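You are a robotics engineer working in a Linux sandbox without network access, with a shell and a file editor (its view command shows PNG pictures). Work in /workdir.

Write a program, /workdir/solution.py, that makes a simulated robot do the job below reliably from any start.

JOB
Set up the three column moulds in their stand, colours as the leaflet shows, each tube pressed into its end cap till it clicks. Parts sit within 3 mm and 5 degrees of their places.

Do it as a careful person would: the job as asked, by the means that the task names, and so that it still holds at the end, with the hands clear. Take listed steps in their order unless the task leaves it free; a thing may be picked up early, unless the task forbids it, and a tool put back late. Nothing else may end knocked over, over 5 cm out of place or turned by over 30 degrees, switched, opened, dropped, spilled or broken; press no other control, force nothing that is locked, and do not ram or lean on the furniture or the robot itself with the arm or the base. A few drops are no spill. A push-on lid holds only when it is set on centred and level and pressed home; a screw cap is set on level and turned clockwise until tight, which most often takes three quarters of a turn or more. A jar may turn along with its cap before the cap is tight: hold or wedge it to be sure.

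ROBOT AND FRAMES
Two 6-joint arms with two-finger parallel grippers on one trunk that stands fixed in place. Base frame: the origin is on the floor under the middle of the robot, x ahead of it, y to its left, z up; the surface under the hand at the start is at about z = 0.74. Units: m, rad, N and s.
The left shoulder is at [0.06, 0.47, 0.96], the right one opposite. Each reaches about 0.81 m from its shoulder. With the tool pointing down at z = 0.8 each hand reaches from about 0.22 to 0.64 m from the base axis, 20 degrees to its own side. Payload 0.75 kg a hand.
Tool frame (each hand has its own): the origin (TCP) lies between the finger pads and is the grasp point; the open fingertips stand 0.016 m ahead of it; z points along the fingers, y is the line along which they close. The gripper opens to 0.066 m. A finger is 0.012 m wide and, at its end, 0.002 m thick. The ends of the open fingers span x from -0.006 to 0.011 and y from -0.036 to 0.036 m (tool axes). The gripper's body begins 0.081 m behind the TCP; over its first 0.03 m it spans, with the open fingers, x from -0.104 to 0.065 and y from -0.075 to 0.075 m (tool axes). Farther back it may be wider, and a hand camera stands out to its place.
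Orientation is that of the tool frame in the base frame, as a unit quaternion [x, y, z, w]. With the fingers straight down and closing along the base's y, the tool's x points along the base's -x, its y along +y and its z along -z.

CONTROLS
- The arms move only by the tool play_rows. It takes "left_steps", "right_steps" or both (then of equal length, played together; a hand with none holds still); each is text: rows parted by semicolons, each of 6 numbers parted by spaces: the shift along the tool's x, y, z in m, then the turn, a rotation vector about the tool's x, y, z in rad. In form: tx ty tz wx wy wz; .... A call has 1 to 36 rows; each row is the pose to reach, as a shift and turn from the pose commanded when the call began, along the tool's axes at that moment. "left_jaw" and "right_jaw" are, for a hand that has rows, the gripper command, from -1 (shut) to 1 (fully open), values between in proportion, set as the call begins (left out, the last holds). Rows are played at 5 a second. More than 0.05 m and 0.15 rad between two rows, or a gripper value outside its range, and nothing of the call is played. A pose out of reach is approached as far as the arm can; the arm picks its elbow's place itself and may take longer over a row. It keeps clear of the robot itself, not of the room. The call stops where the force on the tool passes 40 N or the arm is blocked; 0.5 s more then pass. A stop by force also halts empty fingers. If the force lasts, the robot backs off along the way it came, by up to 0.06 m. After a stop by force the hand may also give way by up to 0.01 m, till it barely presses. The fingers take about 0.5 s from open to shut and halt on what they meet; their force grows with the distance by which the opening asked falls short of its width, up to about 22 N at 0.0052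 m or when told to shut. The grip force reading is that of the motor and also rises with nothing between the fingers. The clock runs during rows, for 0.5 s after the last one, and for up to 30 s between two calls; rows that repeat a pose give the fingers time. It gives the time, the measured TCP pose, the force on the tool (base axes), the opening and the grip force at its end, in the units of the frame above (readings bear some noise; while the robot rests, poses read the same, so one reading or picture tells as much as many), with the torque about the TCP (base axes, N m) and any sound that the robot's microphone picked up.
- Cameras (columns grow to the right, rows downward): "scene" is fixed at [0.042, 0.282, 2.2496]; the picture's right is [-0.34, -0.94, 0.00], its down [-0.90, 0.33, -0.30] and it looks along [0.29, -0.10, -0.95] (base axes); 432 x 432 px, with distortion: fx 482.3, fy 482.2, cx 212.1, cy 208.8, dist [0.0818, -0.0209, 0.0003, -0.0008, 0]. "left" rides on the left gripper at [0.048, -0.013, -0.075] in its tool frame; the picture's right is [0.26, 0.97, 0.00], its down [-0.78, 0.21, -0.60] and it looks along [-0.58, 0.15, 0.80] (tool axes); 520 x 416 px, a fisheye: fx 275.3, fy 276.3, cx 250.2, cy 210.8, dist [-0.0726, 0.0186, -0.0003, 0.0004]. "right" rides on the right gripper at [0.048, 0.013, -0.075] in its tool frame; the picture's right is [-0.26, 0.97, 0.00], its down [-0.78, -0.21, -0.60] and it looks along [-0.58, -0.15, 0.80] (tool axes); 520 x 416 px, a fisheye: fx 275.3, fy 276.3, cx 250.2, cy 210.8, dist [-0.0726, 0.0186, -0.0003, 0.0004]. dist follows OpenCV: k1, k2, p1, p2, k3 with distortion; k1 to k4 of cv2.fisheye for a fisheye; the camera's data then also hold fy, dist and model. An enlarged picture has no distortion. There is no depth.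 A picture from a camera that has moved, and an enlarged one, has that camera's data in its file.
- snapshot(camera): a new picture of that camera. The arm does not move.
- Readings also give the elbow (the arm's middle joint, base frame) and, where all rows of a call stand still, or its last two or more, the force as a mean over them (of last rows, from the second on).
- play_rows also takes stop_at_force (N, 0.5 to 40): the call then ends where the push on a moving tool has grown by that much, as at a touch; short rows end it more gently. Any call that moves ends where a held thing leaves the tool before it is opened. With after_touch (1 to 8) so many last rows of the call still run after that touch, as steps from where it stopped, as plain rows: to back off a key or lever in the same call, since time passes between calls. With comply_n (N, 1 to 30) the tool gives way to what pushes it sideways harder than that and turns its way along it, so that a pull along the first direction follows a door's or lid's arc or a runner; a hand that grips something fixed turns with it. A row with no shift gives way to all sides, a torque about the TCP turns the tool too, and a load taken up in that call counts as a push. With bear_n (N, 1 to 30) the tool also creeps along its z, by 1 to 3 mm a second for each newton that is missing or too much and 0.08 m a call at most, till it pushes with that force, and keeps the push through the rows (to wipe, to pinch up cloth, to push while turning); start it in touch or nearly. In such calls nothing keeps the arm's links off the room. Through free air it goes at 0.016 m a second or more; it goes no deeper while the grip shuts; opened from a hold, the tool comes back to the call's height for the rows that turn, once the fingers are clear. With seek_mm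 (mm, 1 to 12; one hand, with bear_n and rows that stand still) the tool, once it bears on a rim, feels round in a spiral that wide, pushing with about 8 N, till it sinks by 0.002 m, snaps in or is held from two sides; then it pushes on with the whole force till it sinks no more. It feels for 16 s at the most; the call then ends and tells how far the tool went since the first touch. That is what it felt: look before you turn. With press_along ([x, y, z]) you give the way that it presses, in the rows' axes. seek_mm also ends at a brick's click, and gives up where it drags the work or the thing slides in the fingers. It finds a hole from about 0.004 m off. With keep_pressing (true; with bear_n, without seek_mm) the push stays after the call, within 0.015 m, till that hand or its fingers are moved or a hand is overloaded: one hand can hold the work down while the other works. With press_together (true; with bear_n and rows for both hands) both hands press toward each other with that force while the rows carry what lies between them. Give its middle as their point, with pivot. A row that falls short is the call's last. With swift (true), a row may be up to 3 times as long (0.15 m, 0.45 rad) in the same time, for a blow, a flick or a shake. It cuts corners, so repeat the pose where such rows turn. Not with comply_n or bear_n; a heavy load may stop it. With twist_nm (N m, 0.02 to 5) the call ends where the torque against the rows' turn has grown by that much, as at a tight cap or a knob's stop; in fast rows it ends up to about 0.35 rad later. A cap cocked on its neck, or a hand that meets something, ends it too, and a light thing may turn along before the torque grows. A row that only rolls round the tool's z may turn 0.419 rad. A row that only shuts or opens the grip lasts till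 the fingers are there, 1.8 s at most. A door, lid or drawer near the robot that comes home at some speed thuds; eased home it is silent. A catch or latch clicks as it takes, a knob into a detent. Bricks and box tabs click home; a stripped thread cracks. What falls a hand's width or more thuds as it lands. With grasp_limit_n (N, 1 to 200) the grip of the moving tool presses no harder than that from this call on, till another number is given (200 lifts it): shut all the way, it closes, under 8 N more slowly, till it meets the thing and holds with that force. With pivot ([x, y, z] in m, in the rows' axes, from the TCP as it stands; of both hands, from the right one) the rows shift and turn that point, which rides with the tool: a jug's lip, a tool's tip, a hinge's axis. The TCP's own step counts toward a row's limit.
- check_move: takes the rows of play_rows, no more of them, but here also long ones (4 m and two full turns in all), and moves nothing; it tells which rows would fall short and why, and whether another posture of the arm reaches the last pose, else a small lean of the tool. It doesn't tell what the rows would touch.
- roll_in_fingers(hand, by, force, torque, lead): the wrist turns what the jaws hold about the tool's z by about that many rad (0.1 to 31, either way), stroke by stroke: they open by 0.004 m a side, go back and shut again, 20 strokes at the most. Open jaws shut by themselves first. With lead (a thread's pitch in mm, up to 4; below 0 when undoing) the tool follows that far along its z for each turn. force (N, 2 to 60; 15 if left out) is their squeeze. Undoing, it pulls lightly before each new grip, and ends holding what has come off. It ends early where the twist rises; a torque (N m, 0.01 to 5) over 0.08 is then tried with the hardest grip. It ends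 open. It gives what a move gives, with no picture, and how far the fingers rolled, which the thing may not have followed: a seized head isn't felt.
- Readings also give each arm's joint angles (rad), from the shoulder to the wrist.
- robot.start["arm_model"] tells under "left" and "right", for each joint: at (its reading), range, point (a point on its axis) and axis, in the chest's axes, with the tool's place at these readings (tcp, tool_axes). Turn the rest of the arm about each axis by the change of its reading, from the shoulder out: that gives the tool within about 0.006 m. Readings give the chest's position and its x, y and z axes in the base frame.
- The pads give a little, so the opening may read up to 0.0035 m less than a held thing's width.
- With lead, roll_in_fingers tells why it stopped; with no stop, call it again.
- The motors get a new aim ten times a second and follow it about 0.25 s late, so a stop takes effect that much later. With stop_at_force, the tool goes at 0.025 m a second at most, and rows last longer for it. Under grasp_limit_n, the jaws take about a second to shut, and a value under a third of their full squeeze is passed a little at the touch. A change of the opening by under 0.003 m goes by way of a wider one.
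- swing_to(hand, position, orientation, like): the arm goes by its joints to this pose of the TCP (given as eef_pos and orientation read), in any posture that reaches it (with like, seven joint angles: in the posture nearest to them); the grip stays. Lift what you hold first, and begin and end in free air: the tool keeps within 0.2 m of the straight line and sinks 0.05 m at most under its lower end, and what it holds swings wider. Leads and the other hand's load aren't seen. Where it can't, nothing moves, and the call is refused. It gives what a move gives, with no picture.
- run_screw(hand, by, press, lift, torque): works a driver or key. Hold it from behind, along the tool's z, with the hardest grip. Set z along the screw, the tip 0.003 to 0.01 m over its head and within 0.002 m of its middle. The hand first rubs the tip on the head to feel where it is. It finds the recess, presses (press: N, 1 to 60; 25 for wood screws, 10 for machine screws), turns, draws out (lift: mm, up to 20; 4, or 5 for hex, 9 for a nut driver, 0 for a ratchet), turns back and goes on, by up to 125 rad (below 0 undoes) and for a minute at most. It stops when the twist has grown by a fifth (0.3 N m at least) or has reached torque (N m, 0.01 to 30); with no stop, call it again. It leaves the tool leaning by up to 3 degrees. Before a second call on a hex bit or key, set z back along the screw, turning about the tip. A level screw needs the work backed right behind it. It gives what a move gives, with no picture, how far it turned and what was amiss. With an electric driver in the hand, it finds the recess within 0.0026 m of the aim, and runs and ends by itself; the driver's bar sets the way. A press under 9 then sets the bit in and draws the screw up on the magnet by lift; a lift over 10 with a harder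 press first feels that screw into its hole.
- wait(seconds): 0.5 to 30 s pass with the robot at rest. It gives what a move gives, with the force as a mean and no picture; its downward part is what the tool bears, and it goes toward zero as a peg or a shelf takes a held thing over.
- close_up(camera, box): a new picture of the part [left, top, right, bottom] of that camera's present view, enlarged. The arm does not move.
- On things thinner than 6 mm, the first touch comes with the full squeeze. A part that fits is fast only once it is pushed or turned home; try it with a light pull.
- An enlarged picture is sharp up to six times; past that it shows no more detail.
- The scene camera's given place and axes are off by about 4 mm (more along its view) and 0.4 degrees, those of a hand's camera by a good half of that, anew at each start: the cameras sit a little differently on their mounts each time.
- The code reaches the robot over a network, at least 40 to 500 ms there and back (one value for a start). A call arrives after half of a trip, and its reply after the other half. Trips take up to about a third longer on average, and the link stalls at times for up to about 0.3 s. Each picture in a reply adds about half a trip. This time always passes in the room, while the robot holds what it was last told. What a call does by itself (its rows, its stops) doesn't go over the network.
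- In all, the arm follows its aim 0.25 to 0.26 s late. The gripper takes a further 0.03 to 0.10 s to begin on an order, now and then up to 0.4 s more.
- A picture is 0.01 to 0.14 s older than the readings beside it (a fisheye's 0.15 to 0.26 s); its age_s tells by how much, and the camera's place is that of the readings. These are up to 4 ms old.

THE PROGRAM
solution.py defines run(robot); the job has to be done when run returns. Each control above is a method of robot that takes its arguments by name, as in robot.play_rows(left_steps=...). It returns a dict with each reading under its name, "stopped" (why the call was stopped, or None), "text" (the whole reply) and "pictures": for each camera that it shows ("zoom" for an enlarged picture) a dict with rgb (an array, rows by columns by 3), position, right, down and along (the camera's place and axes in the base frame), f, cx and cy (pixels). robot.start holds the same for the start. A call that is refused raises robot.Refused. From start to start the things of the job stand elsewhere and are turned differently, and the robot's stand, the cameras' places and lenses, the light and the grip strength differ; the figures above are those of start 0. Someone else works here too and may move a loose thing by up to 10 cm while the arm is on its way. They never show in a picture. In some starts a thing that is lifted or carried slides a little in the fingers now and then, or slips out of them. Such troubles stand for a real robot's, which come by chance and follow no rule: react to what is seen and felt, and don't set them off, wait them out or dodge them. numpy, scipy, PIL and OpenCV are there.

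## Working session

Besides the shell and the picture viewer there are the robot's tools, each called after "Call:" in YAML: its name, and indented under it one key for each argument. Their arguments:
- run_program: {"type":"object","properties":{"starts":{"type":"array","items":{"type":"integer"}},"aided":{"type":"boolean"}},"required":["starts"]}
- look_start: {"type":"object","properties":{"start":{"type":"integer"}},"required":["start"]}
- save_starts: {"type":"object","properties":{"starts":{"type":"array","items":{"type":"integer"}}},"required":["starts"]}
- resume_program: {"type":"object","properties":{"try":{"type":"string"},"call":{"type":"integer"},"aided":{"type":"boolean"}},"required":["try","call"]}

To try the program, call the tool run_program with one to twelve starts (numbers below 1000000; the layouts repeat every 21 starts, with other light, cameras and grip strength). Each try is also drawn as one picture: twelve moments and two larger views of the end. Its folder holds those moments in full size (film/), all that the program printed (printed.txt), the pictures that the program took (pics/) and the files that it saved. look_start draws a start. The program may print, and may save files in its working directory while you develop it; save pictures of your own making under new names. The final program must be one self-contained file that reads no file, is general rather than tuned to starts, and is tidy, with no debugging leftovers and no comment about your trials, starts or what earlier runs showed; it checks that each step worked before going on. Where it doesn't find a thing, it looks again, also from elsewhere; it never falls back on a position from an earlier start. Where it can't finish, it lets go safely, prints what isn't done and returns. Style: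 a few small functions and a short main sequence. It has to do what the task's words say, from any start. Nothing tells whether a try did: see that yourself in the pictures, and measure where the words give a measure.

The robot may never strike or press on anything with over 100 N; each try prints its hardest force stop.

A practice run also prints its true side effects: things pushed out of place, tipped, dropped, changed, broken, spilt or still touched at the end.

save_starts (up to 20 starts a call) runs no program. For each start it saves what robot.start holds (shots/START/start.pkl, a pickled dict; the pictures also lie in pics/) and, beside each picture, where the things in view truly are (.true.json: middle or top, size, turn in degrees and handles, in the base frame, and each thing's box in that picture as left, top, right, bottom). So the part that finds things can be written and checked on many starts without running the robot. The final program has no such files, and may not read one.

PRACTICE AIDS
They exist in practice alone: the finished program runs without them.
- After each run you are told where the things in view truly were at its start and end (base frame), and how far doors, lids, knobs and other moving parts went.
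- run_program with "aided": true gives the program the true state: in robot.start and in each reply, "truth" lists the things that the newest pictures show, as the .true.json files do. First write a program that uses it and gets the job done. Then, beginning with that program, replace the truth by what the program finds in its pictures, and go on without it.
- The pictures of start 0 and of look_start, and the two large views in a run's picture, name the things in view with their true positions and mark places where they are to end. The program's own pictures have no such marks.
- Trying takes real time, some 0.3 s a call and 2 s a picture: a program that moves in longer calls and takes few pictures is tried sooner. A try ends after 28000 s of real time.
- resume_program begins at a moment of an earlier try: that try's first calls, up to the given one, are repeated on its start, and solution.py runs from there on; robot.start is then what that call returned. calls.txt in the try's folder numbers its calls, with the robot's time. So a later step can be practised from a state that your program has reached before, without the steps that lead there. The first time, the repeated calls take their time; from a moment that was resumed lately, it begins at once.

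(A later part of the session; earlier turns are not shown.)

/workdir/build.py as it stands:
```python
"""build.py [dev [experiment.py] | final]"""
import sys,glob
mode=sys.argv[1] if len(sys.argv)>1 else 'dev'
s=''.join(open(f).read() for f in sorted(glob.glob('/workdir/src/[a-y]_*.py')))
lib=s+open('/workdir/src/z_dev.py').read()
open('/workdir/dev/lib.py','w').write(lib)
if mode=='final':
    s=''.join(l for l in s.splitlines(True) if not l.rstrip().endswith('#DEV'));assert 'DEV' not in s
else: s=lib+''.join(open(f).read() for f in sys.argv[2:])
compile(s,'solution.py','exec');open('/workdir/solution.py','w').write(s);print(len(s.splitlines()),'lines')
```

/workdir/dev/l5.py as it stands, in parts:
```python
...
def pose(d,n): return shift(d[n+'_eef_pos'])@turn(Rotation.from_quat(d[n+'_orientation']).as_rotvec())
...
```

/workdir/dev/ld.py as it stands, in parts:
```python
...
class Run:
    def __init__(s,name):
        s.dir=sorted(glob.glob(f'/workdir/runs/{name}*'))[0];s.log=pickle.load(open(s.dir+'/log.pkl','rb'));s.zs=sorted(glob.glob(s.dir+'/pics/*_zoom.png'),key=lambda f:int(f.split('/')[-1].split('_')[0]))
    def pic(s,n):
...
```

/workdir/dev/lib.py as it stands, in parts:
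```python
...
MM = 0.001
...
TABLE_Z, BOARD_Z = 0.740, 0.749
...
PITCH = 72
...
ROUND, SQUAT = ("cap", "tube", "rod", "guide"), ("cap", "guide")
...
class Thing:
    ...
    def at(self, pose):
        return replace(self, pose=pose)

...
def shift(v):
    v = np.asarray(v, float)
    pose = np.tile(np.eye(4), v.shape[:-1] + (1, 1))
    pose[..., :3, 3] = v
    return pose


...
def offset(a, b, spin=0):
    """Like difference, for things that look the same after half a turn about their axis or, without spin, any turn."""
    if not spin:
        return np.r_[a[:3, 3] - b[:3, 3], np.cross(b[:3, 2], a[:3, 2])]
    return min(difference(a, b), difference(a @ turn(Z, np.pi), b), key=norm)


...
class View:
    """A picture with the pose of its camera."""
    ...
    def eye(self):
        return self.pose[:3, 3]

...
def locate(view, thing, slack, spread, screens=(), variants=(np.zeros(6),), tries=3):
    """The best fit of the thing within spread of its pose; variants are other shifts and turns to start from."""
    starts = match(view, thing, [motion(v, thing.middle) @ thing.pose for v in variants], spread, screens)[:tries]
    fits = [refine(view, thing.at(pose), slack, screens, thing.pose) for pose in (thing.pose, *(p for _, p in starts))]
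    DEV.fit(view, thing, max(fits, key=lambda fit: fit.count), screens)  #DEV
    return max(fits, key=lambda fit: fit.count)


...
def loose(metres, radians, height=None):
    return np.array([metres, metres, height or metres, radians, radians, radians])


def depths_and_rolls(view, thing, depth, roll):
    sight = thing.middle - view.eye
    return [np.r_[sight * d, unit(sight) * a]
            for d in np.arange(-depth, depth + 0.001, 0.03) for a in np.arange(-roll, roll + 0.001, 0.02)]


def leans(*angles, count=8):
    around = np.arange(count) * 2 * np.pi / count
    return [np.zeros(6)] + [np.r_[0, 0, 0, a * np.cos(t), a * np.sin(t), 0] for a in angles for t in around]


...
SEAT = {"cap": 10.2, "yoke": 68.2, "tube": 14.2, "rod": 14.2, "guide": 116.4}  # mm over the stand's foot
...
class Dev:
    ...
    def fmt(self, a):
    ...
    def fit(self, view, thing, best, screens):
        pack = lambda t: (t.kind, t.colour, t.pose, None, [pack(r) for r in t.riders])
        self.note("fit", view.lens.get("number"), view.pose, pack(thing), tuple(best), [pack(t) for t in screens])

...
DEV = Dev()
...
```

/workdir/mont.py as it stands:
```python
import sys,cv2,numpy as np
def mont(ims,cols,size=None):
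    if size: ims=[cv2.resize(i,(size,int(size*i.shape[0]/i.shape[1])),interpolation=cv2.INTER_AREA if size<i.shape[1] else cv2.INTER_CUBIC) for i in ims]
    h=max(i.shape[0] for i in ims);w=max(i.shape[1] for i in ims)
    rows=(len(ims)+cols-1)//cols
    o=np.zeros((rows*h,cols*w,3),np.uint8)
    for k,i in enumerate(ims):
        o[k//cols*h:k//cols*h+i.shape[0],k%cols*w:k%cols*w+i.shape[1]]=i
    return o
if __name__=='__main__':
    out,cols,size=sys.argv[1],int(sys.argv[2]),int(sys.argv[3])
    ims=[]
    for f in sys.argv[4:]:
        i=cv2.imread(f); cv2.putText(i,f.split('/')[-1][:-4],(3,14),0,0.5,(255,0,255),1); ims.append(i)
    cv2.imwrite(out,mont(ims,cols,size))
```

View /tmp/m.png

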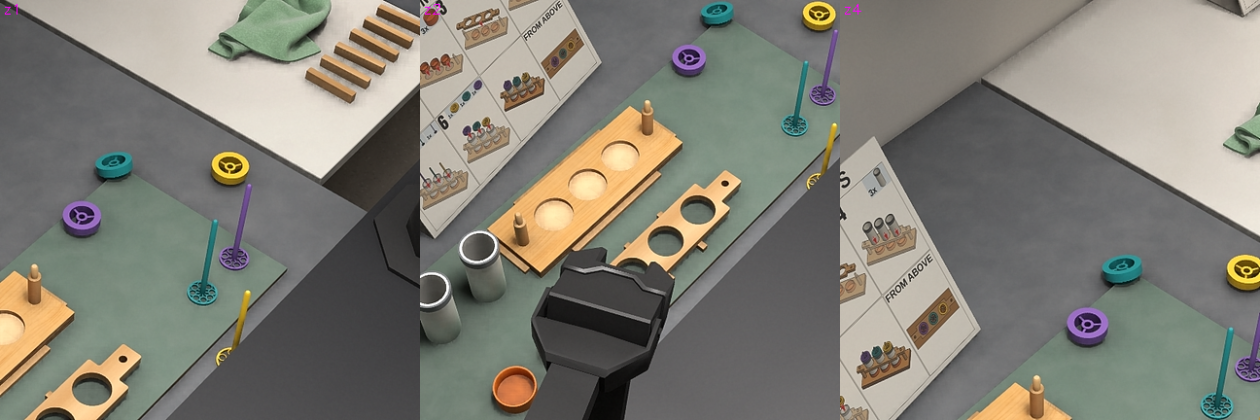

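```bash
cd /workdir && python3 build.py final && cmp solution.py runs/036_start200/solution.py && echo same
```

```text
1360 lines
same
```

Call:
run_program:
  starts: [4000,4001]

```text
start 4000: the program ran to its end; ended at 1207 s after 501 calls; force stops 0; side effects: none; picture: runs/040_start4000/film.png
truly, at the start (base frame, m): yoke middle [0.447, 0.07, 0.765], turned -90.0 degrees; end cap middle [0.447, 0.285, 0.761], turned -90.0 degrees; pull-through rod middle [0.556, -0.411, 0.815], turned 51.0 degrees; rod guide middle [0.427, -0.423, 0.75], turned 137.0 degrees; end cap middle [0.447, 0.371, 0.761], turned -90.0 degrees; pull-through rod middle [0.526, -0.137, 0.824], turned -98.0 degrees; rod guide middle [0.372, -0.271, 0.757], turned -104.0 degrees; end cap middle [0.481, 0.498, 0.761], turned 36.0 degrees; pull-through rod middle [0.663, -0.122, 0.824], turned 77.0 degrees; rod guide middle [0.36, 0.019, 0.754], turned 72.0 degrees; mould tube middle [0.585, 0.273, 0.804], turned -83.0 degrees; mould tube middle [0.592, 0.371, 0.804], turned 90.0 degrees; mould tube middle [0.613, 0.458, 0.804], turned -77.0 degrees; column mould board middle [0.532, 0.07, 0.749], turned -90.0 degrees
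truly, at the end (base frame, m): yoke middle [0.602, 0.069, 0.823], turned -90.0 degrees; end cap middle [0.601, -0.003, 0.771], turned -142.0 degrees; pull-through rod middle [0.602, 0.141, 0.838], turned 121.0 degrees; rod guide middle [0.603, 0.141, 0.876], turned -140.0 degrees; end cap middle [0.602, 0.07, 0.771], turned 156.0 degrees; pull-through rod middle [0.602, 0.069, 0.838], turned -40.0 degrees; rod guide middle [0.602, 0.07, 0.876], turned 35.0 degrees; end cap middle [0.603, 0.142, 0.771], turned -28.0 degrees; pull-through rod middle [0.601, -0.003, 0.838], turned 121.0 degrees; rod guide middle [0.601, -0.003, 0.876], turned 113.0 degrees; mould tube middle [0.601, -0.003, 0.818], turned 173.0 degrees; mould tube middle [0.602, 0.07, 0.818], turned -27.0 degrees; mould tube middle [0.603, 0.142, 0.818], turned -96.0 degrees
Trying again: the white tube has left the fingers.

start 4001: the program ran to its end; ended at 1042 s after 473 calls; force stops 0; side effects: none; picture: runs/040_start4001/film.png
truly, at the start (base frame, m): yoke middle [0.347, 0.07, 0.765], turned -90.0 degrees; end cap middle [0.347, 0.285, 0.761], turned -90.0 degrees; pull-through rod middle [0.428, -0.248, 0.824], turned 146.0 degrees; rod guide middle [0.426, -0.174, 0.759], turned -175.0 degrees; end cap middle [0.347, 0.371, 0.761], turned -90.0 degrees; pull-through rod middle [0.326, -0.246, 0.824], turned 25.0 degrees; rod guide middle [0.323, -0.34, 0.759], turned -111.0 degrees; end cap middle [0.339, 0.483, 0.761], turned -61.0 degrees; pull-through rod middle [0.55, -0.158, 0.824], turned -88.0 degrees; rod guide middle [0.568, -0.289, 0.759], turned -41.0 degrees; mould tube middle [0.492, 0.285, 0.804], turned 90.0 degrees; mould tube middle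 [0.492, 0.371, 0.804], turned 90.0 degrees; mould tube middle [0.473, 0.478, 0.804], turned 48.0 degrees; column mould board middle [0.432, 0.07, 0.749], turned -90.0 degrees; column stand middle [0.502, 0.07, 0.793], turned -90.0 degrees
truly, at the end (base frame, m): yoke middle [0.502, 0.069, 0.823], turned -90.0 degrees; end cap middle [0.502, -0.003, 0.771], turned 100.0 degrees; pull-through rod middle [0.503, 0.141, 0.838], turned 73.0 degrees; rod guide middle [0.503, 0.142, 0.876], turned -155.0 degrees; end cap middle [0.502, 0.069, 0.771], turned 152.0 degrees; pull-through rod middle [0.502, 0.068, 0.838], turned 124.0 degrees; rod guide middle [0.503, 0.069, 0.876], turned 123.0 degrees; end cap middle [0.502, 0.141, 0.771], turned 123.0 degrees; pull-through rod middle [0.501, -0.003, 0.838], turned -50.0 degrees; rod guide middle [0.502, -0.002, 0.876], turned -71.0 degrees; mould tube middle [0.502, -0.003, 0.818], turned 1.0 degrees; mould tube middle [0.502, 0.069, 0.818], turned 40.0 degrees; mould tube middle [0.502, 0.141, 0.818], turned -14.0 degrees
```

Call:
run_program:
  starts: [4013,4014,4015,4016,4017,4018,4019,4020]

```text
start 4013: the program ran to its end; ended at 1258 s after 512 calls; force stops 0; side effects: none; picture: runs/041_start4013/film.png
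truly, at the start (base frame, m): yoke middle [0.347, 0.12, 0.765], turned -90.0 degrees; end cap middle [0.347, 0.335, 0.761], turned -90.0 degrees; pull-through rod middle [0.555, -0.146, 0.824], turned -37.0 degrees; rod guide middle [0.341, -0.095, 0.759], turned 129.0 degrees; end cap middle [0.347, 0.421, 0.761], turned -90.0 degrees; pull-through rod middle [0.442, -0.269, 0.824], turned 57.0 degrees; rod guide middle [0.31, -0.28, 0.759], turned 64.0 degrees; end cap middle [0.378, 0.562, 0.758], turned 89.0 degrees; pull-through rod middle [0.569, -0.371, 0.815], turned -101.0 degrees; rod guide middle [0.416, -0.368, 0.75], turned 128.0 degrees; mould tube middle [0.492, 0.335, 0.804], turned 90.0 degrees; mould tube middle [0.492, 0.421, 0.804], turned 90.0 degrees; mould tube middle [0.512, 0.62, 0.766], turned 1.0 degrees; column mould board middle [0.432, 0.12, 0.749], turned -90.0 degrees; column stand middle [0.502, 0.12, 0.793], turned -90.0 degrees
truly, at the end (base frame, m): yoke middle [0.501, 0.121, 0.823], turned -90.0 degrees; end cap middle [0.501, 0.049, 0.771], turned 75.0 degrees; pull-through rod middle [0.501, 0.192, 0.838], turned 20.0 degrees; rod guide middle [0.502, 0.192, 0.876], turned 149.0 degrees; end cap middle [0.501, 0.12, 0.771], turned -73.0 degrees; pull-through rod middle [0.501, 0.12, 0.838], turned 156.0 degrees; rod guide middle [0.502, 0.119, 0.876], turned 63.0 degrees; end cap middle [0.502, 0.193, 0.771], turned -112.0 degrees; pull-through rod middle [0.5, 0.049, 0.838], turned 6.0 degrees; rod guide middle [0.501, 0.049, 0.876], turned -92.0 degrees; mould tube middle [0.501, 0.049, 0.818], turned 30.0 degrees; mould tube middle [0.501, 0.12, 0.818], turned 39.0 degrees; mould tube middle [0.502, 0.193, 0.818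], turned -35.0 degrees

start 4014: the program ran to its end; ended at 1226 s after 507 calls; force stops 0; side effects: none; picture: runs/041_start4014/film.png
truly, at the start (base frame, m): yoke middle [0.397, 0.02, 0.765], turned -90.0 degrees; end cap middle [0.397, 0.235, 0.761], turned -90.0 degrees; pull-through rod middle [0.591, -0.265, 0.824], turned -108.0 degrees; rod guide middle [0.592, -0.361, 0.759], turned 11.0 degrees; end cap middle [0.397, 0.321, 0.761], turned -90.0 degrees; pull-through rod middle [0.515, -0.391, 0.824], turned 50.0 degrees; rod guide middle [0.367, -0.247, 0.759], turned -12.0 degrees; end cap middle [0.406, 0.455, 0.759], turned 8.0 degrees; pull-through rod middle [0.336, -0.461, 0.815], turned -108.0 degrees; rod guide middle [0.31, -0.364, 0.754], turned -96.0 degrees; mould tube middle [0.542, 0.235, 0.804], turned 90.0 degrees; mould tube middle [0.542, 0.321, 0.804], turned 90.0 degrees; mould tube middle [0.469, 0.534, 0.766], turned -158.0 degrees; column mould board middle [0.482, 0.02, 0.749], turned -90.0 degrees; column stand middle [0.552, 0.02, 0.793], turned -90.0 degrees
truly, at the end (base frame, m): yoke middle [0.552, 0.02, 0.823], turned -90.0 degrees; end cap middle [0.551, -0.052, 0.771], turned -137.0 degrees; pull-through rod middle [0.552, 0.092, 0.838], turned -30.0 degrees; rod guide middle [0.553, 0.092, 0.876], turned 63.0 degrees; end cap middle [0.552, 0.02, 0.771], turned 150.0 degrees; pull-through rod middle [0.553, 0.02, 0.838], turned -42.0 degrees; rod guide middle [0.553, 0.021, 0.876], turned -142.0 degrees; end cap middle [0.553, 0.091, 0.771], turned -53.0 degrees; pull-through rod middle [0.551, -0.052, 0.838], turned 179.0 degrees; rod guide middle [0.552, -0.051, 0.876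], turned 143.0 degrees; mould tube middle [0.551, -0.052, 0.818], turned 21.0 degrees; mould tube middle [0.552, 0.02, 0.818], turned -3.0 degrees; mould tube middle [0.553, 0.091, 0.818], turned 172.0 degrees
Trying again: the teal rod has left the fingers.

start 4015: the program ran to its end; ended at 1197 s after 519 calls; force stops 0; side effects: none; picture: runs/041_start4015/film.png
truly, at the start (base frame, m): yoke middle [0.397, 0.02, 0.765], turned -90.0 degrees; end cap middle [0.397, 0.235, 0.761], turned -90.0 degrees; pull-through rod middle [0.577, -0.378, 0.824], turned -94.0 degrees; rod guide middle [0.494, -0.201, 0.759], turned 147.0 degrees; end cap middle [0.397, 0.321, 0.761], turned -90.0 degrees; pull-through rod middle [0.303, -0.334, 0.815], turned 157.0 degrees; rod guide middle [0.368, -0.469, 0.75], turned -103.0 degrees; end cap middle [0.422, 0.45, 0.76], turned -81.0 degrees; pull-through rod middle [0.497, -0.327, 0.824], turned -13.0 degrees; rod guide middle [0.345, -0.187, 0.759], turned -117.0 degrees; mould tube middle [0.542, 0.235, 0.804], turned 90.0 degrees; mould tube middle [0.542, 0.321, 0.804], turned 90.0 degrees; mould tube middle [0.586, 0.523, 0.766], turned 6.0 degrees; column mould board middle [0.482, 0.02, 0.749], turned -90.0 degrees; column stand middle [0.552, 0.02, 0.793], turned -90.0 degrees
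truly, at the end (base frame, m): yoke middle [0.553, 0.02, 0.823], turned -90.0 degrees; end cap middle [0.552, -0.052, 0.771], turned 147.0 degrees; pull-through rod middle [0.554, 0.09, 0.838], turned -154.0 degrees; rod guide middle [0.554, 0.091, 0.876], turned 177.0 degrees; end cap middle [0.552, 0.02, 0.771], turned 151.0 degrees; pull-through rod middle [0.553, 0.021, 0.838], turned 36.0 degrees; rod guide middle [0.553, 0.021, 0.876], turned 158.0 degrees; end cap middle [0.554, 0.091, 0.771], turned -163.0 degrees; pull-through rod middle [0.552, -0.052, 0.838], turned 56.0 degrees; rod guide middle [0.553, -0.052, 0.876], turned 53.0 degrees; mould tube middle [0.552, -0.052, 0.818], turned -11.0 degrees; mould tube middle [0.552, 0.02, 0.818], turned -1.0 degrees; mould tube middle [0.554, 0.091, 0.818], turned 4.0 degrees

start 4016: the program ran to its end; ended at 1308 s after 489 calls; force stops 0; side effects: none; picture: runs/041_start4016/film.png
truly, at the start (base frame, m): yoke middle [0.397, -0.03, 0.765], turned -90.0 degrees; end cap middle [0.397, 0.185, 0.761], turned -90.0 degrees; pull-through rod middle [0.487, -0.32, 0.824], turned 179.0 degrees; rod guide middle [0.389, -0.336, 0.759], turned -40.0 degrees; end cap middle [0.397, 0.271, 0.761], turned -90.0 degrees; pull-through rod middle [0.586, -0.346, 0.824], turned -77.0 degrees; rod guide middle [0.412, -0.549, 0.75], turned 152.0 degrees; end cap middle [0.528, 0.468, 0.752], turned -23.0 degrees; pull-through rod middle [0.468, -0.444, 0.824], turned 79.0 degrees; rod guide middle [0.397, -0.245, 0.759], turned -90.0 degrees; mould tube middle [0.542, 0.185, 0.804], turned 90.0 degrees; mould tube middle [0.542, 0.271, 0.804], turned 90.0 degrees; mould tube middle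 [0.531, 0.361, 0.804], turned 0.0 degrees; column mould board middle [0.482, -0.03, 0.749], turned -90.0 degrees; column stand middle [0.552, -0.03, 0.793], turned -90.0 degrees
truly, at the end (base frame, m): yoke middle [0.553, -0.03, 0.823], turned -90.0 degrees; end cap middle [0.553, -0.101, 0.771], turned -139.0 degrees; pull-through rod middle [0.554, 0.043, 0.838], turned -85.0 degrees; rod guide middle [0.554, 0.044, 0.876], turned -150.0 degrees; end cap middle [0.553, -0.029, 0.771], turned 10.0 degrees; pull-through rod middle [0.554, -0.028, 0.838], turned -18.0 degrees; rod guide middle [0.553, -0.029, 0.876], turned 52.0 degrees; end cap middle [0.554, 0.043, 0.771], turned 79.0 degrees; pull-through rod middle [0.554, -0.102, 0.838], turned 148.0 degrees; rod guide middle [0.553, -0.101, 0.876], turned -1.0 degrees; mould tube middle [0.553, -0.101, 0.818], turned 31.0 degrees; mould tube middle [0.553, -0.029, 0.818], turned -12.0 degrees; mould tube middle [0.554, 0.043, 0.818], turned -100.0 degrees
Trying again: the orange cap is not where it was.

start 4017: the program ran to its end; ended at 1195 s after 468 calls; force stops 0; side effects: none; picture: runs/041_start4017/film.png
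truly, at the start (base frame, m): yoke middle [0.397, 0.02, 0.765], turned -90.0 degrees; end cap middle [0.397, 0.235, 0.761], turned -90.0 degrees; pull-through rod middle [0.491, -0.393, 0.824], turned 149.0 degrees; rod guide middle [0.622, -0.307, 0.759], turned 114.0 degrees; end cap middle [0.397, 0.321, 0.761], turned -90.0 degrees; pull-through rod middle [0.615, -0.459, 0.815], turned 66.0 degrees; rod guide middle [0.321, -0.366, 0.756], turned 8.0 degrees; end cap middle [0.397, 0.407, 0.761], turned -90.0 degrees; pull-through rod middle [0.345, -0.215, 0.824], turned -93.0 degrees; rod guide middle [0.424, -0.296, 0.759], turned 104.0 degrees; mould tube middle [0.542, 0.235, 0.804], turned 90.0 degrees; mould tube middle [0.542, 0.321, 0.804], turned 90.0 degrees; mould tube middle [0.635, 0.527, 0.795], turned -167.0 degrees; column mould board middle [0.482, 0.02, 0.749], turned -90.0 degrees; column stand middle [0.552, 0.02, 0.793], turned -90.0 degrees
truly, at the end (base frame, m): yoke middle [0.552, 0.019, 0.823], turned -90.0 degrees; end cap middle [0.552, -0.053, 0.771], turned -161.0 degrees; pull-through rod middle [0.552, 0.09, 0.838], turned -107.0 degrees; rod guide middle [0.552, 0.09, 0.876], turned 125.0 degrees; end cap middle [0.551, 0.019, 0.771], turned 147.0 degrees; pull-through rod middle [0.551, 0.018, 0.838], turned 171.0 degrees; rod guide middle [0.551, 0.018, 0.876], turned -98.0 degrees; end cap middle [0.552, 0.09, 0.771], turned 103.0 degrees; pull-through rod middle [0.551, -0.054, 0.838], turned -9.0 degrees; rod guide middle [0.552, -0.054, 0.876], turned -139.0 degrees; mould tube middle [0.552, -0.053, 0.818], turned -8.0 degrees; mould tube middle [0.551, 0.019, 0.818], turned 122.0 degrees; mould tube middle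 [0.552, 0.09, 0.818], turned 152.0 degrees
Trying again: the yellow guide has left the fingers.

start 4018: the program ran to its end; ended at 1513 s after 548 calls; force stops 0; side effects: none; picture: runs/041_start4018/film.png
truly, at the start (base frame, m): yoke middle [0.447, 0.07, 0.765], turned -90.0 degrees; end cap middle [0.447, 0.285, 0.761], turned -90.0 degrees; pull-through rod middle [0.393, -0.343, 0.824], turned 8.0 degrees; rod guide middle [0.458, -0.419, 0.75], turned 74.0 degrees; end cap middle [0.447, 0.371, 0.761], turned -90.0 degrees; pull-through rod middle [0.352, -0.133, 0.815], turned 178.0 degrees; rod guide middle [0.661, -0.438, 0.75], turned -163.0 degrees; end cap middle [0.481, 0.506, 0.759], turned 175.0 degrees; pull-through rod middle [0.626, -0.156, 0.824], turned -138.0 degrees; rod guide middle [0.359, 0.064, 0.751], turned 90.0 degrees; mould tube middle [0.592, 0.285, 0.804], turned 90.0 degrees; mould tube middle [0.592, 0.371, 0.804], turned 90.0 degrees; mould tube middle [0.666, 0.575, 0.795], turned -154.0 degrees; column mould board middle [0.532, 0.07, 0.749], turned -90.0 degrees; column stand middle [0.602, 0.07, 0.793], turned -90.0 degrees
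truly, at the end (base frame, m): yoke middle [0.601, 0.07, 0.823], turned -90.0 degrees; end cap middle [0.601, -0.002, 0.771], turned -20.0 degrees; pull-through rod middle [0.602, 0.142, 0.838], turned 92.0 degrees; rod guide middle [0.602, 0.143, 0.876], turned 143.0 degrees; end cap middle [0.601, 0.071, 0.771], turned 116.0 degrees; pull-through rod middle [0.602, 0.071, 0.838], turned -116.0 degrees; rod guide middle [0.602, 0.07, 0.876], turned -15.0 degrees; end cap middle [0.602, 0.143, 0.771], turned 101.0 degrees; pull-through rod middle [0.601, -0.002, 0.838], turned -101.0 degrees; rod guide middle [0.601, -0.002, 0.876], turned 120.0 degrees; mould tube middle [0.601, -0.002, 0.818], turned 2.0 degrees; mould tube middle [0.601, 0.071, 0.818], turned 110.0 degrees; mould tube middle [0.602, 0.143, 0.818], turned 147.0 degrees
Trying again: the orange cap is not where it was.

start 4019: the program ran to its end; ended at 1215 s after 461 calls; force stops 0; side effects: none; picture: runs/041_start4019/film.png
truly, at the start (base frame, m): yoke middle [0.397, 0.02, 0.765], turned -90.0 degrees; end cap middle [0.397, 0.235, 0.761], turned -90.0 degrees; pull-through rod middle [0.305, -0.13, 0.815], turned 160.0 degrees; rod guide middle [0.607, -0.299, 0.759], turned 174.0 degrees; end cap middle [0.397, 0.321, 0.761], turned -90.0 degrees; pull-through rod middle [0.35, -0.373, 0.824], turned -72.0 degrees; rod guide middle [0.477, -0.42, 0.756], turned -146.0 degrees; end cap middle [0.364, 0.405, 0.761], turned 163.0 degrees; pull-through rod middle [0.45, -0.184, 0.824], turned 118.0 degrees; rod guide middle [0.381, -0.302, 0.759], turned -172.0 degrees; mould tube middle [0.542, 0.235, 0.804], turned 90.0 degrees; mould tube middle [0.514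, 0.37, 0.804], turned -50.0 degrees; mould tube middle [0.42, 0.549, 0.795], turned 10.0 degrees; column mould board middle [0.482, 0.02, 0.749], turned -90.0 degrees; column stand middle [0.552, 0.02, 0.793], turned -90.0 degrees
truly, at the end (base frame, m): yoke middle [0.553, 0.019, 0.823], turned -90.0 degrees; end cap middle [0.553, -0.052, 0.771], turned -137.0 degrees; pull-through rod middle [0.554, 0.091, 0.838], turned -160.0 degrees; rod guide middle [0.553, 0.09, 0.876], turned -124.0 degrees; end cap middle [0.553, 0.019, 0.771], turned 152.0 degrees; pull-through rod middle [0.554, 0.019, 0.838], turned -159.0 degrees; rod guide middle [0.554, 0.019, 0.876], turned -34.0 degrees; end cap middle [0.553, 0.091, 0.771], turned 123.0 degrees; pull-through rod middle [0.554, -0.052, 0.838], turned 88.0 degrees; rod guide middle [0.554, -0.052, 0.876], turned 98.0 degrees; mould tube middle [0.553, -0.052, 0.818], turned 20.0 degrees; mould tube middle [0.553, 0.019, 0.818], turned -159.0 degrees; mould tube middle [0.553, 0.091, 0.818], turned 111.0 degrees
Trying again: the orange cap is not where it was.

start 4020: the program ran to its end; ended at 2334 s after 864 calls; force stops 2, the hardest at 54 N; side effects: cm board is still touched; cm guide2 is still touched; picture: runs/041_start4020/film.png
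truly, at the start (base frame, m): yoke middle [0.397, 0.02, 0.765], turned -90.0 degrees; end cap middle [0.397, 0.235, 0.761], turned -90.0 degrees; pull-through rod middle [0.359, -0.456, 0.815], turned 44.0 degrees; rod guide middle [0.577, -0.246, 0.759], turned -176.0 degrees; end cap middle [0.397, 0.321, 0.761], turned -90.0 degrees; pull-through rod middle [0.587, -0.486, 0.815], turned 161.0 degrees; rod guide middle [0.571, -0.337, 0.759], turned 15.0 degrees; end cap middle [0.409, 0.513, 0.752], turned 137.0 degrees; pull-through rod middle [0.557, -0.177, 0.824], turned -87.0 degrees; rod guide middle [0.316, -0.245, 0.755], turned 72.0 degrees; mould tube middle [0.542, 0.235, 0.804], turned 90.0 degrees; mould tube middle [0.542, 0.321, 0.804], turned 90.0 degrees; mould tube middle [0.509, 0.504, 0.795], turned 135.0 degrees; column mould board middle [0.482, 0.02, 0.749], turned -90.0 degrees; column stand middle [0.552, 0.02, 0.793], turned -90.0 degrees
truly, at the end (base frame, m): yoke middle [0.552, 0.02, 0.823], turned -90.0 degrees; end cap middle [0.544, -0.052, 0.775], turned 175.0 degrees; rod guide middle [0.552, 0.093, 0.876], turned -115.0 degrees; end cap middle [0.551, 0.021, 0.771], turned -36.0 degrees; pull-through rod middle [0.551, 0.021, 0.838], turned -101.0 degrees; rod guide middle [0.551, 0.021, 0.876], turned -15.0 degrees; end cap middle [0.551, 0.093, 0.771], turned -133.0 degrees; pull-through rod middle [0.557, -0.052, 0.841], turned -81.0 degrees; rod guide middle [0.307, -0.241, 0.804], turned 67.0 degrees; mould tube middle [0.552, -0.052, 0.822], turned -35.0 degrees; mould tube middle [0.551, 0.021, 0.818], turned 118.0 degrees; mould tube middle [0.551, 0.093, 0.818], turned 126.0 degrees; column mould board middle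 [0.482, 0.02, 0.749], turned -90.0 degrees; column stand middle [0.552, 0.021, 0.793], turned -90.0 degrees
Trying again: the yellow guide does not go into its place.
Trying again: the yellow guide does not go into its place.
Trying again: the yellow guide does not go into its place.
Trying again: the yellow guide does not go into its place.
Trying again: the yellow guide does not go into its place.
Trying again: the yellow guide does not go into its place.
Trying again: the yellow guide does not go into its place.
Trying again: the yellow guide does not go into its place.
Trying again: the right arm has no clear way.
Stopping: the yellow guide could not be put into its place. Not in place: yellow guide.
```

```bash
cd /workdir; awk '$1>405 && $1<530 {printf "%s:%.1f%s ", $1, $2-p, ($4=="close_up"?"c":"")} {p=$2}' runs/041_start4020/calls.txt; echo; echo; awk '$1>825 {printf "%s:%.1f%s ", $1, $2-p, ($4=="close_up"?"c":"")} {p=$2}' runs/041_start4020/calls.txt; echo; ls runs/041_start4020/pics/*.png | wc -l;  ls runs/041_start4020/pics/*.png | xargs -n1 basename | sed 's/_zoom.png//' | tr '\n' ' '
```

```text
406:2.3 407:0.2c 408:0.5c 409:8.7 410:1.5 411:0.3c 412:3.5 413:0.3c 414:2.5 415:1.6 416:2.2 417:7.3 418:3.3 419:0.3c 420:0.5c 421:4.7 422:0.3c 423:0.4c 424:10.6 425:0.3c 426:0.4c 427:4.6 428:0.3c 429:0.6c 430:10.5 431:8.1 432:0.3c 433:0.5c 434:4.4 435:1.6 436:0.4c 437:0.4c 438:10.5 439:8.0 440:0.4c 441:0.4c 442:4.3 443:0.3c 444:0.5c 445:10.7 446:8.0 447:0.4c 448:0.5c 449:4.2 450:1.7 451:0.4c 452:0.4c 453:10.5 454:8.0 455:0.3c 456:0.4c 457:4.4 458:0.4c 459:0.5c 460:4.3 461:0.3c 462:0.4c 463:10.7 464:8.1 465:0.3c 466:0.4c 467:4.2 468:1.7 469:0.3c 470:0.4c 471:10.6 472:8.1 473:0.3c 474:0.4c 475:10.7 476:2.4 477:7.3 478:2.0 479:2.3 480:1.6 481:1.7 482:2.3 483:3.4 484:5.1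 485:0.4c 486:0.5c 487:0.4c 488:0.4c 489:0.5c 490:0.4c 491:1.6c 492:7.6 493:1.4 494:0.4c 495:3.1 496:0.3c 497:2.4 498:1.7 499:2.5 500:7.5 501:8.5 502:1.2 503:0.4c 504:0.4c 505:4.6 506:0.4c 507:0.5c 508:10.7 509:8.0 510:0.4c 511:0.4c 512:1.8c 513:3.1 514:1.6 515:0.4c 516:0.5c 517:1.7c 518:9.4 519:0.4c 520:0.5c 521:10.8 522:2.2 523:7.5 524:2.0 525:2.3 526:1.6 527:1.6 528:2.2 529:3.7 

826:1.6 827:0.4c 828:0.4c 829:1.7c 830:9.3 831:8.0 832:0.4c 833:0.4c 834:1.6c 835:3.0 836:0.4c 837:0.4c 838:1.5c 839:9.4 840:8.1 841:0.3c 842:0.5c 843:1.6c 844:3.7 845:1.6 846:1.6 847:0.3c 848:0.4c 849:1.5c 850:9.4 851:8.0 852:0.3c 853:0.5c 854:1.7c 855:8.7 856:2.4 857:2.2 858:2.3 859:8.1 860:2.4 861:1.4 862:2.3 863:2.4 864:1.4 
403
000_left.png 000_right.png 000_scene.png 005 006 007 008 009 010 011 013 014 016 017 018 020 021 022 024 025 026 028 029 030 031 033 034 037 038 042 047 053 054 058 062 066 070 073 081 082 085 086 089 090 095 096 100 102 109 110 112 113 116 117 122 123 128 130 138 139 142 143 146 147 152 153 159 161 168 169 171 172 175 176 181 182 187 189 196 197 199 200 202 203 205 206 209 210 216 217 220 222 229 230 232 233 236 237 239 240 242 243 249 250 254 256 262 263 265 266 269 270 273 274 276 277 283 284 290 292 298 299 300 304 305 306 308 309 310 315 316 317 321 323 329 330 332 333 335 336 342 343 346 348 354 355 357 358 361 362 367 368 371 373 388 390 398 399 401 402 404 405 407 408 410 411 416 417 423 425 431 432 436 437 439 440 444 445 447 448 453 454 457 459 466 467 469 470 472 473 475 476 479 480 483 484 488 489 491 492 495 496 499 500 503 504 507 508 510 511 514 515 518 519 522 523 535 536 537 538 539 540 541 544 546 553 554 556 557 561 562 563 566 567 568 570 571 582 583 584 585 586 587 588 592 594 601 602 603 605 606 607 610 611 613 614 616 617 629 630 631 632 633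 634 635 638 640 647 648 649 651 652 653 657 658 660 661 663 664 666 667 669 670 681 682 683 684 685 686 687 691 693 699 700 701 703 704 705 708 709 712 713 715 716 728 729 730 731 732 733 734 737 739 745 746 747 749 750 751 754 755 756 758 759 762 763 774 775 776 777 778 779 780 783 785 791 792 793 795 796 797 800 801 804 805 808 809 820 821 822 823 824 825 826 830 832 838 839 840 842 843 844 847 848 849 852 853 856 857 858 861 862 863 866 867 868 870 871 872 875 876 877 880 881 882 886 887 888 892 893 894 896 897 898 901 902 903 907 908 909 912 913 914 
```

View /workdir/runs/041_start4020/film.png

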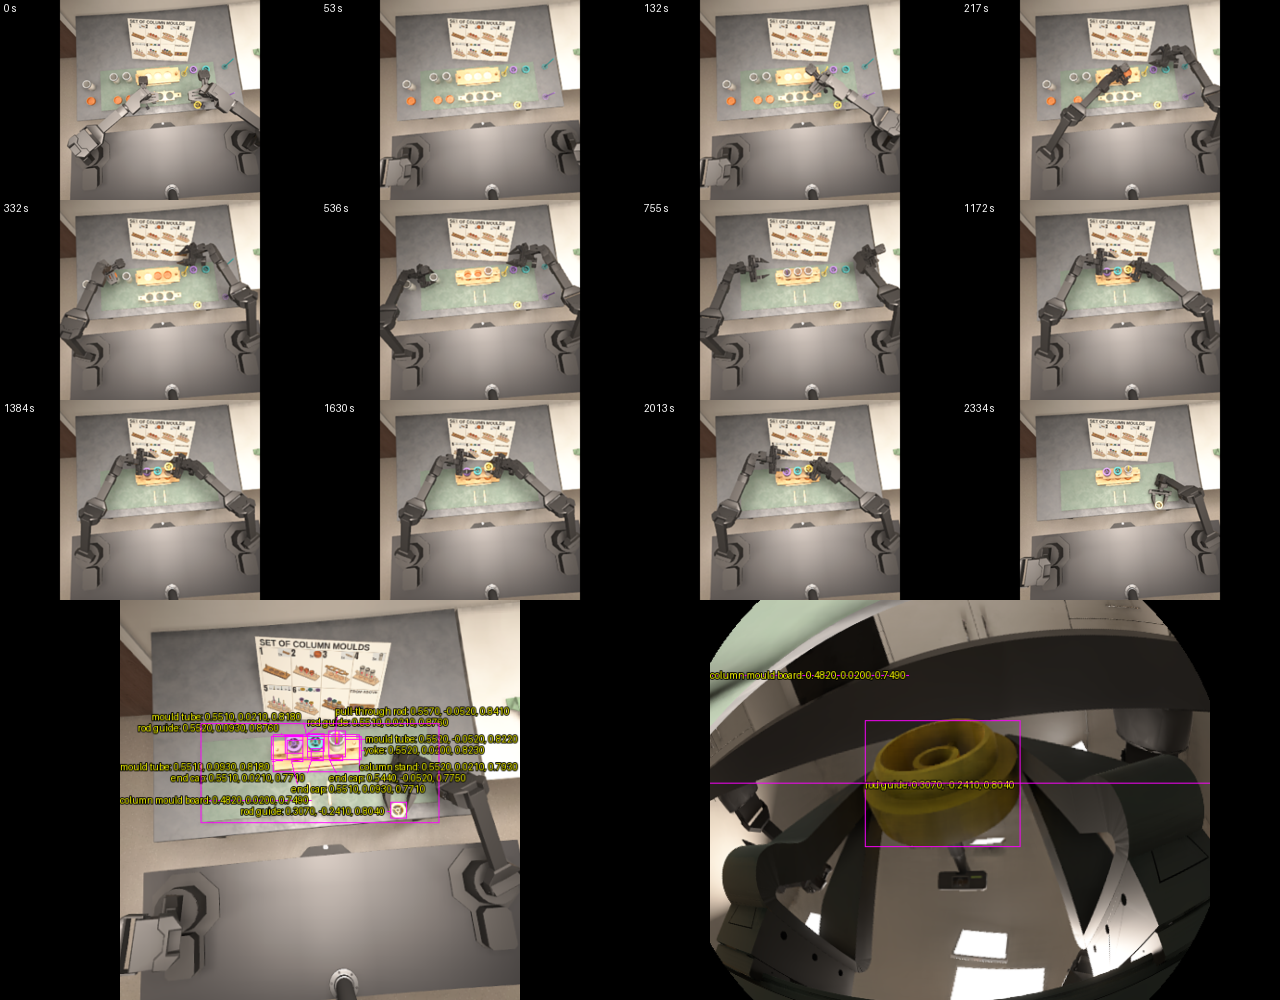

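```bash
cd /workdir && python3 mont.py /tmp/m.png 4 330 $(for n in 469 472 475 479 483 488 503 522 470 476 480 556; do echo runs/041_start4020/pics/${n}_zoom.png; done)
```

```text
(no output)
```

View /tmp/m.png

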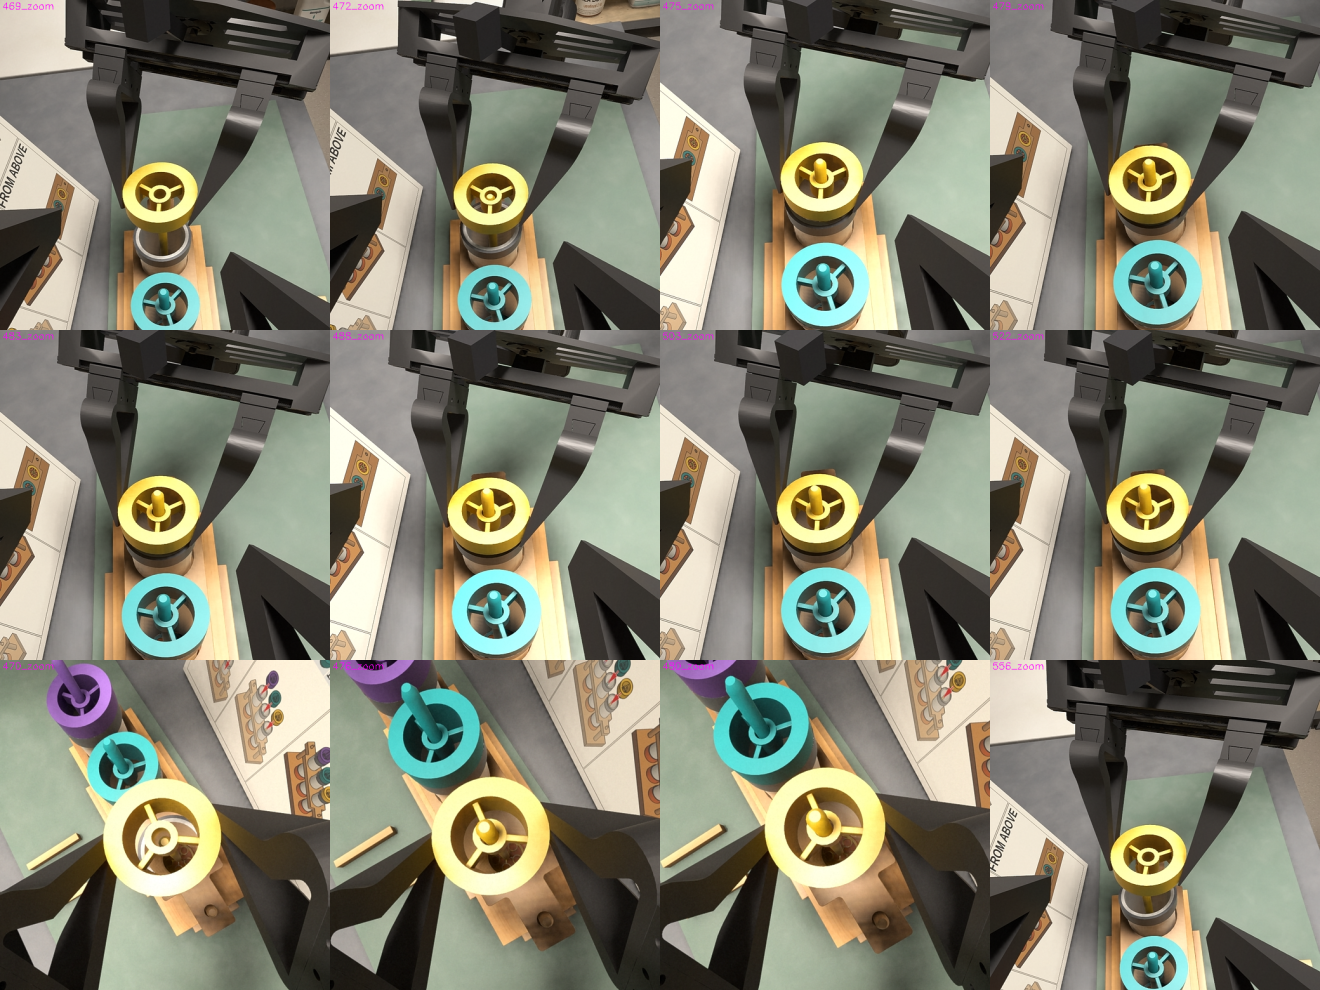

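```bash
cd /workdir/dev && export OMP_NUM_THREADS=1 && cat > o1.py <<'E'
from lib import *
import json,sys
from PIL import Image
def pic(n):
    j=json.load(open(f'/workdir/runs/041_start4020/pics/{n}_zoom.json'));j['rgb']=np.array(Image.open(f'/workdir/runs/041_start4020/pics/{n}_zoom.png').convert('RGB'));return j
S=shift((.552,.02,BOARD_Z))
rel=lambda k,s: shift(np.array([0,(1-s)*PITCH,SEAT[k]])*MM)
riders=[Thing('yoke','wooden',rel('yoke',1))]+[Thing(k,'',rel(k,s)) for k in ROUND for s in (0,1)]
stand=Thing('stand','wooden',S,riders=riders)
things={k:Thing(k,'',S@rel(k,2)) for k in ROUND}
corr={}
for n0 in (472,475,479,483,488,491,495,503,522,556):
  for c in (0,1):
    n=n0+c;j=pic(n);raw=View(j).pose;pose=corr.get(c,np.eye(4))@raw
    for spread,slack,depth,roll in [(0.045, loose(0.02, 0.1), 0.06, 0.12)]*(c not in corr)+[(0.01, loose(0.003, 0.01), 0, 0)]:
        v=View(j,pose);fit=locate(v,stand,slack,spread,list(things.values()),depths_and_rolls(v,stand,depth,roll));pose=S@inv(fit.pose)@pose
    corr[c]=pose@inv(raw);v=View(j,pose)
    g=max((locate(v,things['guide'].at(shift(Z*z)@things['guide'].pose),loose(.004,.1),.01,(),leans(.1)) for z in ((.048,.06) if n0 in (472,556) else (.004,.01,.016))),key=lambda f:f.count)
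    G=things['guide'].at(g.pose);scr=[G,*(r.at(S@r.pose) for r in riders)]
    t=locate(v,things['tube'],loose(.004,.1),.006,scr,leans(.08,.16))
    print(n,'LR'[c],'stand s%.2f n%d'%fit[1:3],'guide s%.2f'%g.share,DEV.fmt(offset(g.pose,things['guide'].pose)),'tube top s%.2f n%d'%t[1:3],DEV.fmt(offset(t.pose@shift(Z*.11),things['tube'].pose@shift(Z*.11))),'cam',np.round(raw[:3,3]*1000,1) if c else '')
E
python3 o1.py
```

```text
472 L stand s0.77 n197 guide s0.79 <-2.3 -0.0 30.8|-1.0 -1.0 0.0> tube top s0.90 n114 <-0.7 -0.3 0.1|-0.0 -0.3 0.0> cam 
473 R stand s0.60 n277 guide s0.28 <-1.1 -5.8 59.5|4.1 -1.8 0.0> tube top s0.32 n-2 <-2.5 9.7 4.9|-0.7 0.1 0.0> cam [545.9 -69.2 999.9]
475 L stand s0.73 n204 guide s0.75 <-2.0 0.5 12.4|-0.3 -1.1 0.0> tube top s0.77 n60 <-0.5 -1.0 -2.3|2.1 0.0 -0.0> cam 
476 R stand s0.64 n260 guide s0.81 <-1.8 0.5 12.7|-0.1 -1.1 0.0> tube top s0.83 n12 <-1.9 -1.6 -1.0|0.7 -0.9 0.0> cam [546.3 -69.5 981.7]
479 L stand s0.78 n234 guide s0.80 <1.3 3.3 9.7|0.2 -1.7 0.0> tube top s0.81 n48 <1.0 0.2 -2.1|2.7 0.6 -0.0> cam 
480 R stand s0.63 n243 guide s0.82 <1.6 3.1 9.6|0.7 -1.8 0.0> tube top s0.81 n10 <-0.0 1.3 -1.9|-0.7 0.1 0.0> cam [548.3 -68.3 977.5]
483 L stand s0.78 n228 guide s0.79 <0.4 1.4 10.4|0.1 -0.6 0.0> tube top s0.78 n50 <1.0 -0.5 -2.2|1.6 0.4 -0.0> cam 
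484 R stand s0.63 n237 guide s0.81 <0.4 1.2 10.5|0.3 -0.7 0.0> tube top s1.00 n15 <3.1 0.2 -1.5|-0.2 1.4 0.0> cam [549.2 -69.4 979. ]
488 L stand s0.79 n237 guide s0.79 <1.1 4.1 7.1|2.7 -2.0 0.0> tube top s0.88 n52 <0.8 1.9 0.9|-1.0 -0.0 0.0> cam 
489 R stand s0.63 n237 guide s0.79 <1.4 4.2 7.5|3.2 -1.8 0.0> tube top s0.89 n16 <4.1 2.2 -2.1|-1.2 1.9 0.0> cam [549.5 -68.5 975.4]
491 L stand s0.79 n225 guide s0.78 <-0.5 0.7 13.6|-0.6 -0.8 0.0> tube top s0.87 n74 <0.5 0.4 0.5|0.0 -0.3 0.0> cam 
492 R stand s0.67 n273 guide s0.81 <-0.1 0.9 14.0|-0.1 -0.5 0.0> tube top s0.87 n12 <0.9 -1.7 2.1|0.8 0.4 -0.0> cam [550.  -65.6 983.5]
495 L stand s0.75 n218 guide s0.77 <1.4 3.3 6.5|0.4 -1.7 0.0> tube top s0.86 n53 <2.0 2.3 0.5|-0.8 0.5 0.0> cam 
496 R stand s0.61 n210 guide s0.79 <1.7 3.1 6.6|0.6 -1.5 0.0> tube top s0.50 n5 <3.1 -0.4 -2.0|0.1 1.4 -0.0> cam [550.7 -64.4 975.6]
503 L stand s0.76 n226 guide s0.78 <1.2 2.7 6.6|0.2 -1.4 0.0> tube top s0.87 n55 <1.9 1.7 0.4|-0.3 0.5 0.0> cam 
504 R stand s0.64 n233 guide s0.80 <1.4 2.3 6.5|0.3 -1.4 0.0> tube top s0.93 n12 <5.0 1.4 -2.9|-0.7 2.2 0.0> cam [550.7 -64.8 975.7]
522 L stand s0.77 n233 guide s0.77 <1.1 1.8 6.4|-0.3 -1.3 0.0> tube top s0.87 n55 <1.7 0.9 0.3|-0.2 0.4 0.0> cam 
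523 R stand s0.66 n243 guide s0.77 <1.2 1.5 6.5|0.2 -1.2 0.0> tube top s0.93 n13 <4.4 0.1 -3.7|-0.1 2.0 0.0> cam [551.2 -64.7 975.7]
556 L stand s0.72 n161 guide s0.78 <-1.5 1.1 48.2|-1.0 -0.9 0.0> tube top s0.90 n112 <1.3 -2.6 6.1|2.9 3.8 -0.0> cam 
557 R stand s0.51 n207 guide s0.80 <-0.3 1.4 48.9|-0.5 -0.6 0.0> tube top s0.52 n13 <4.4 -0.5 -0.3|0.6 2.3 -0.0> cam [ 551.2  -68.  1019.3]
```

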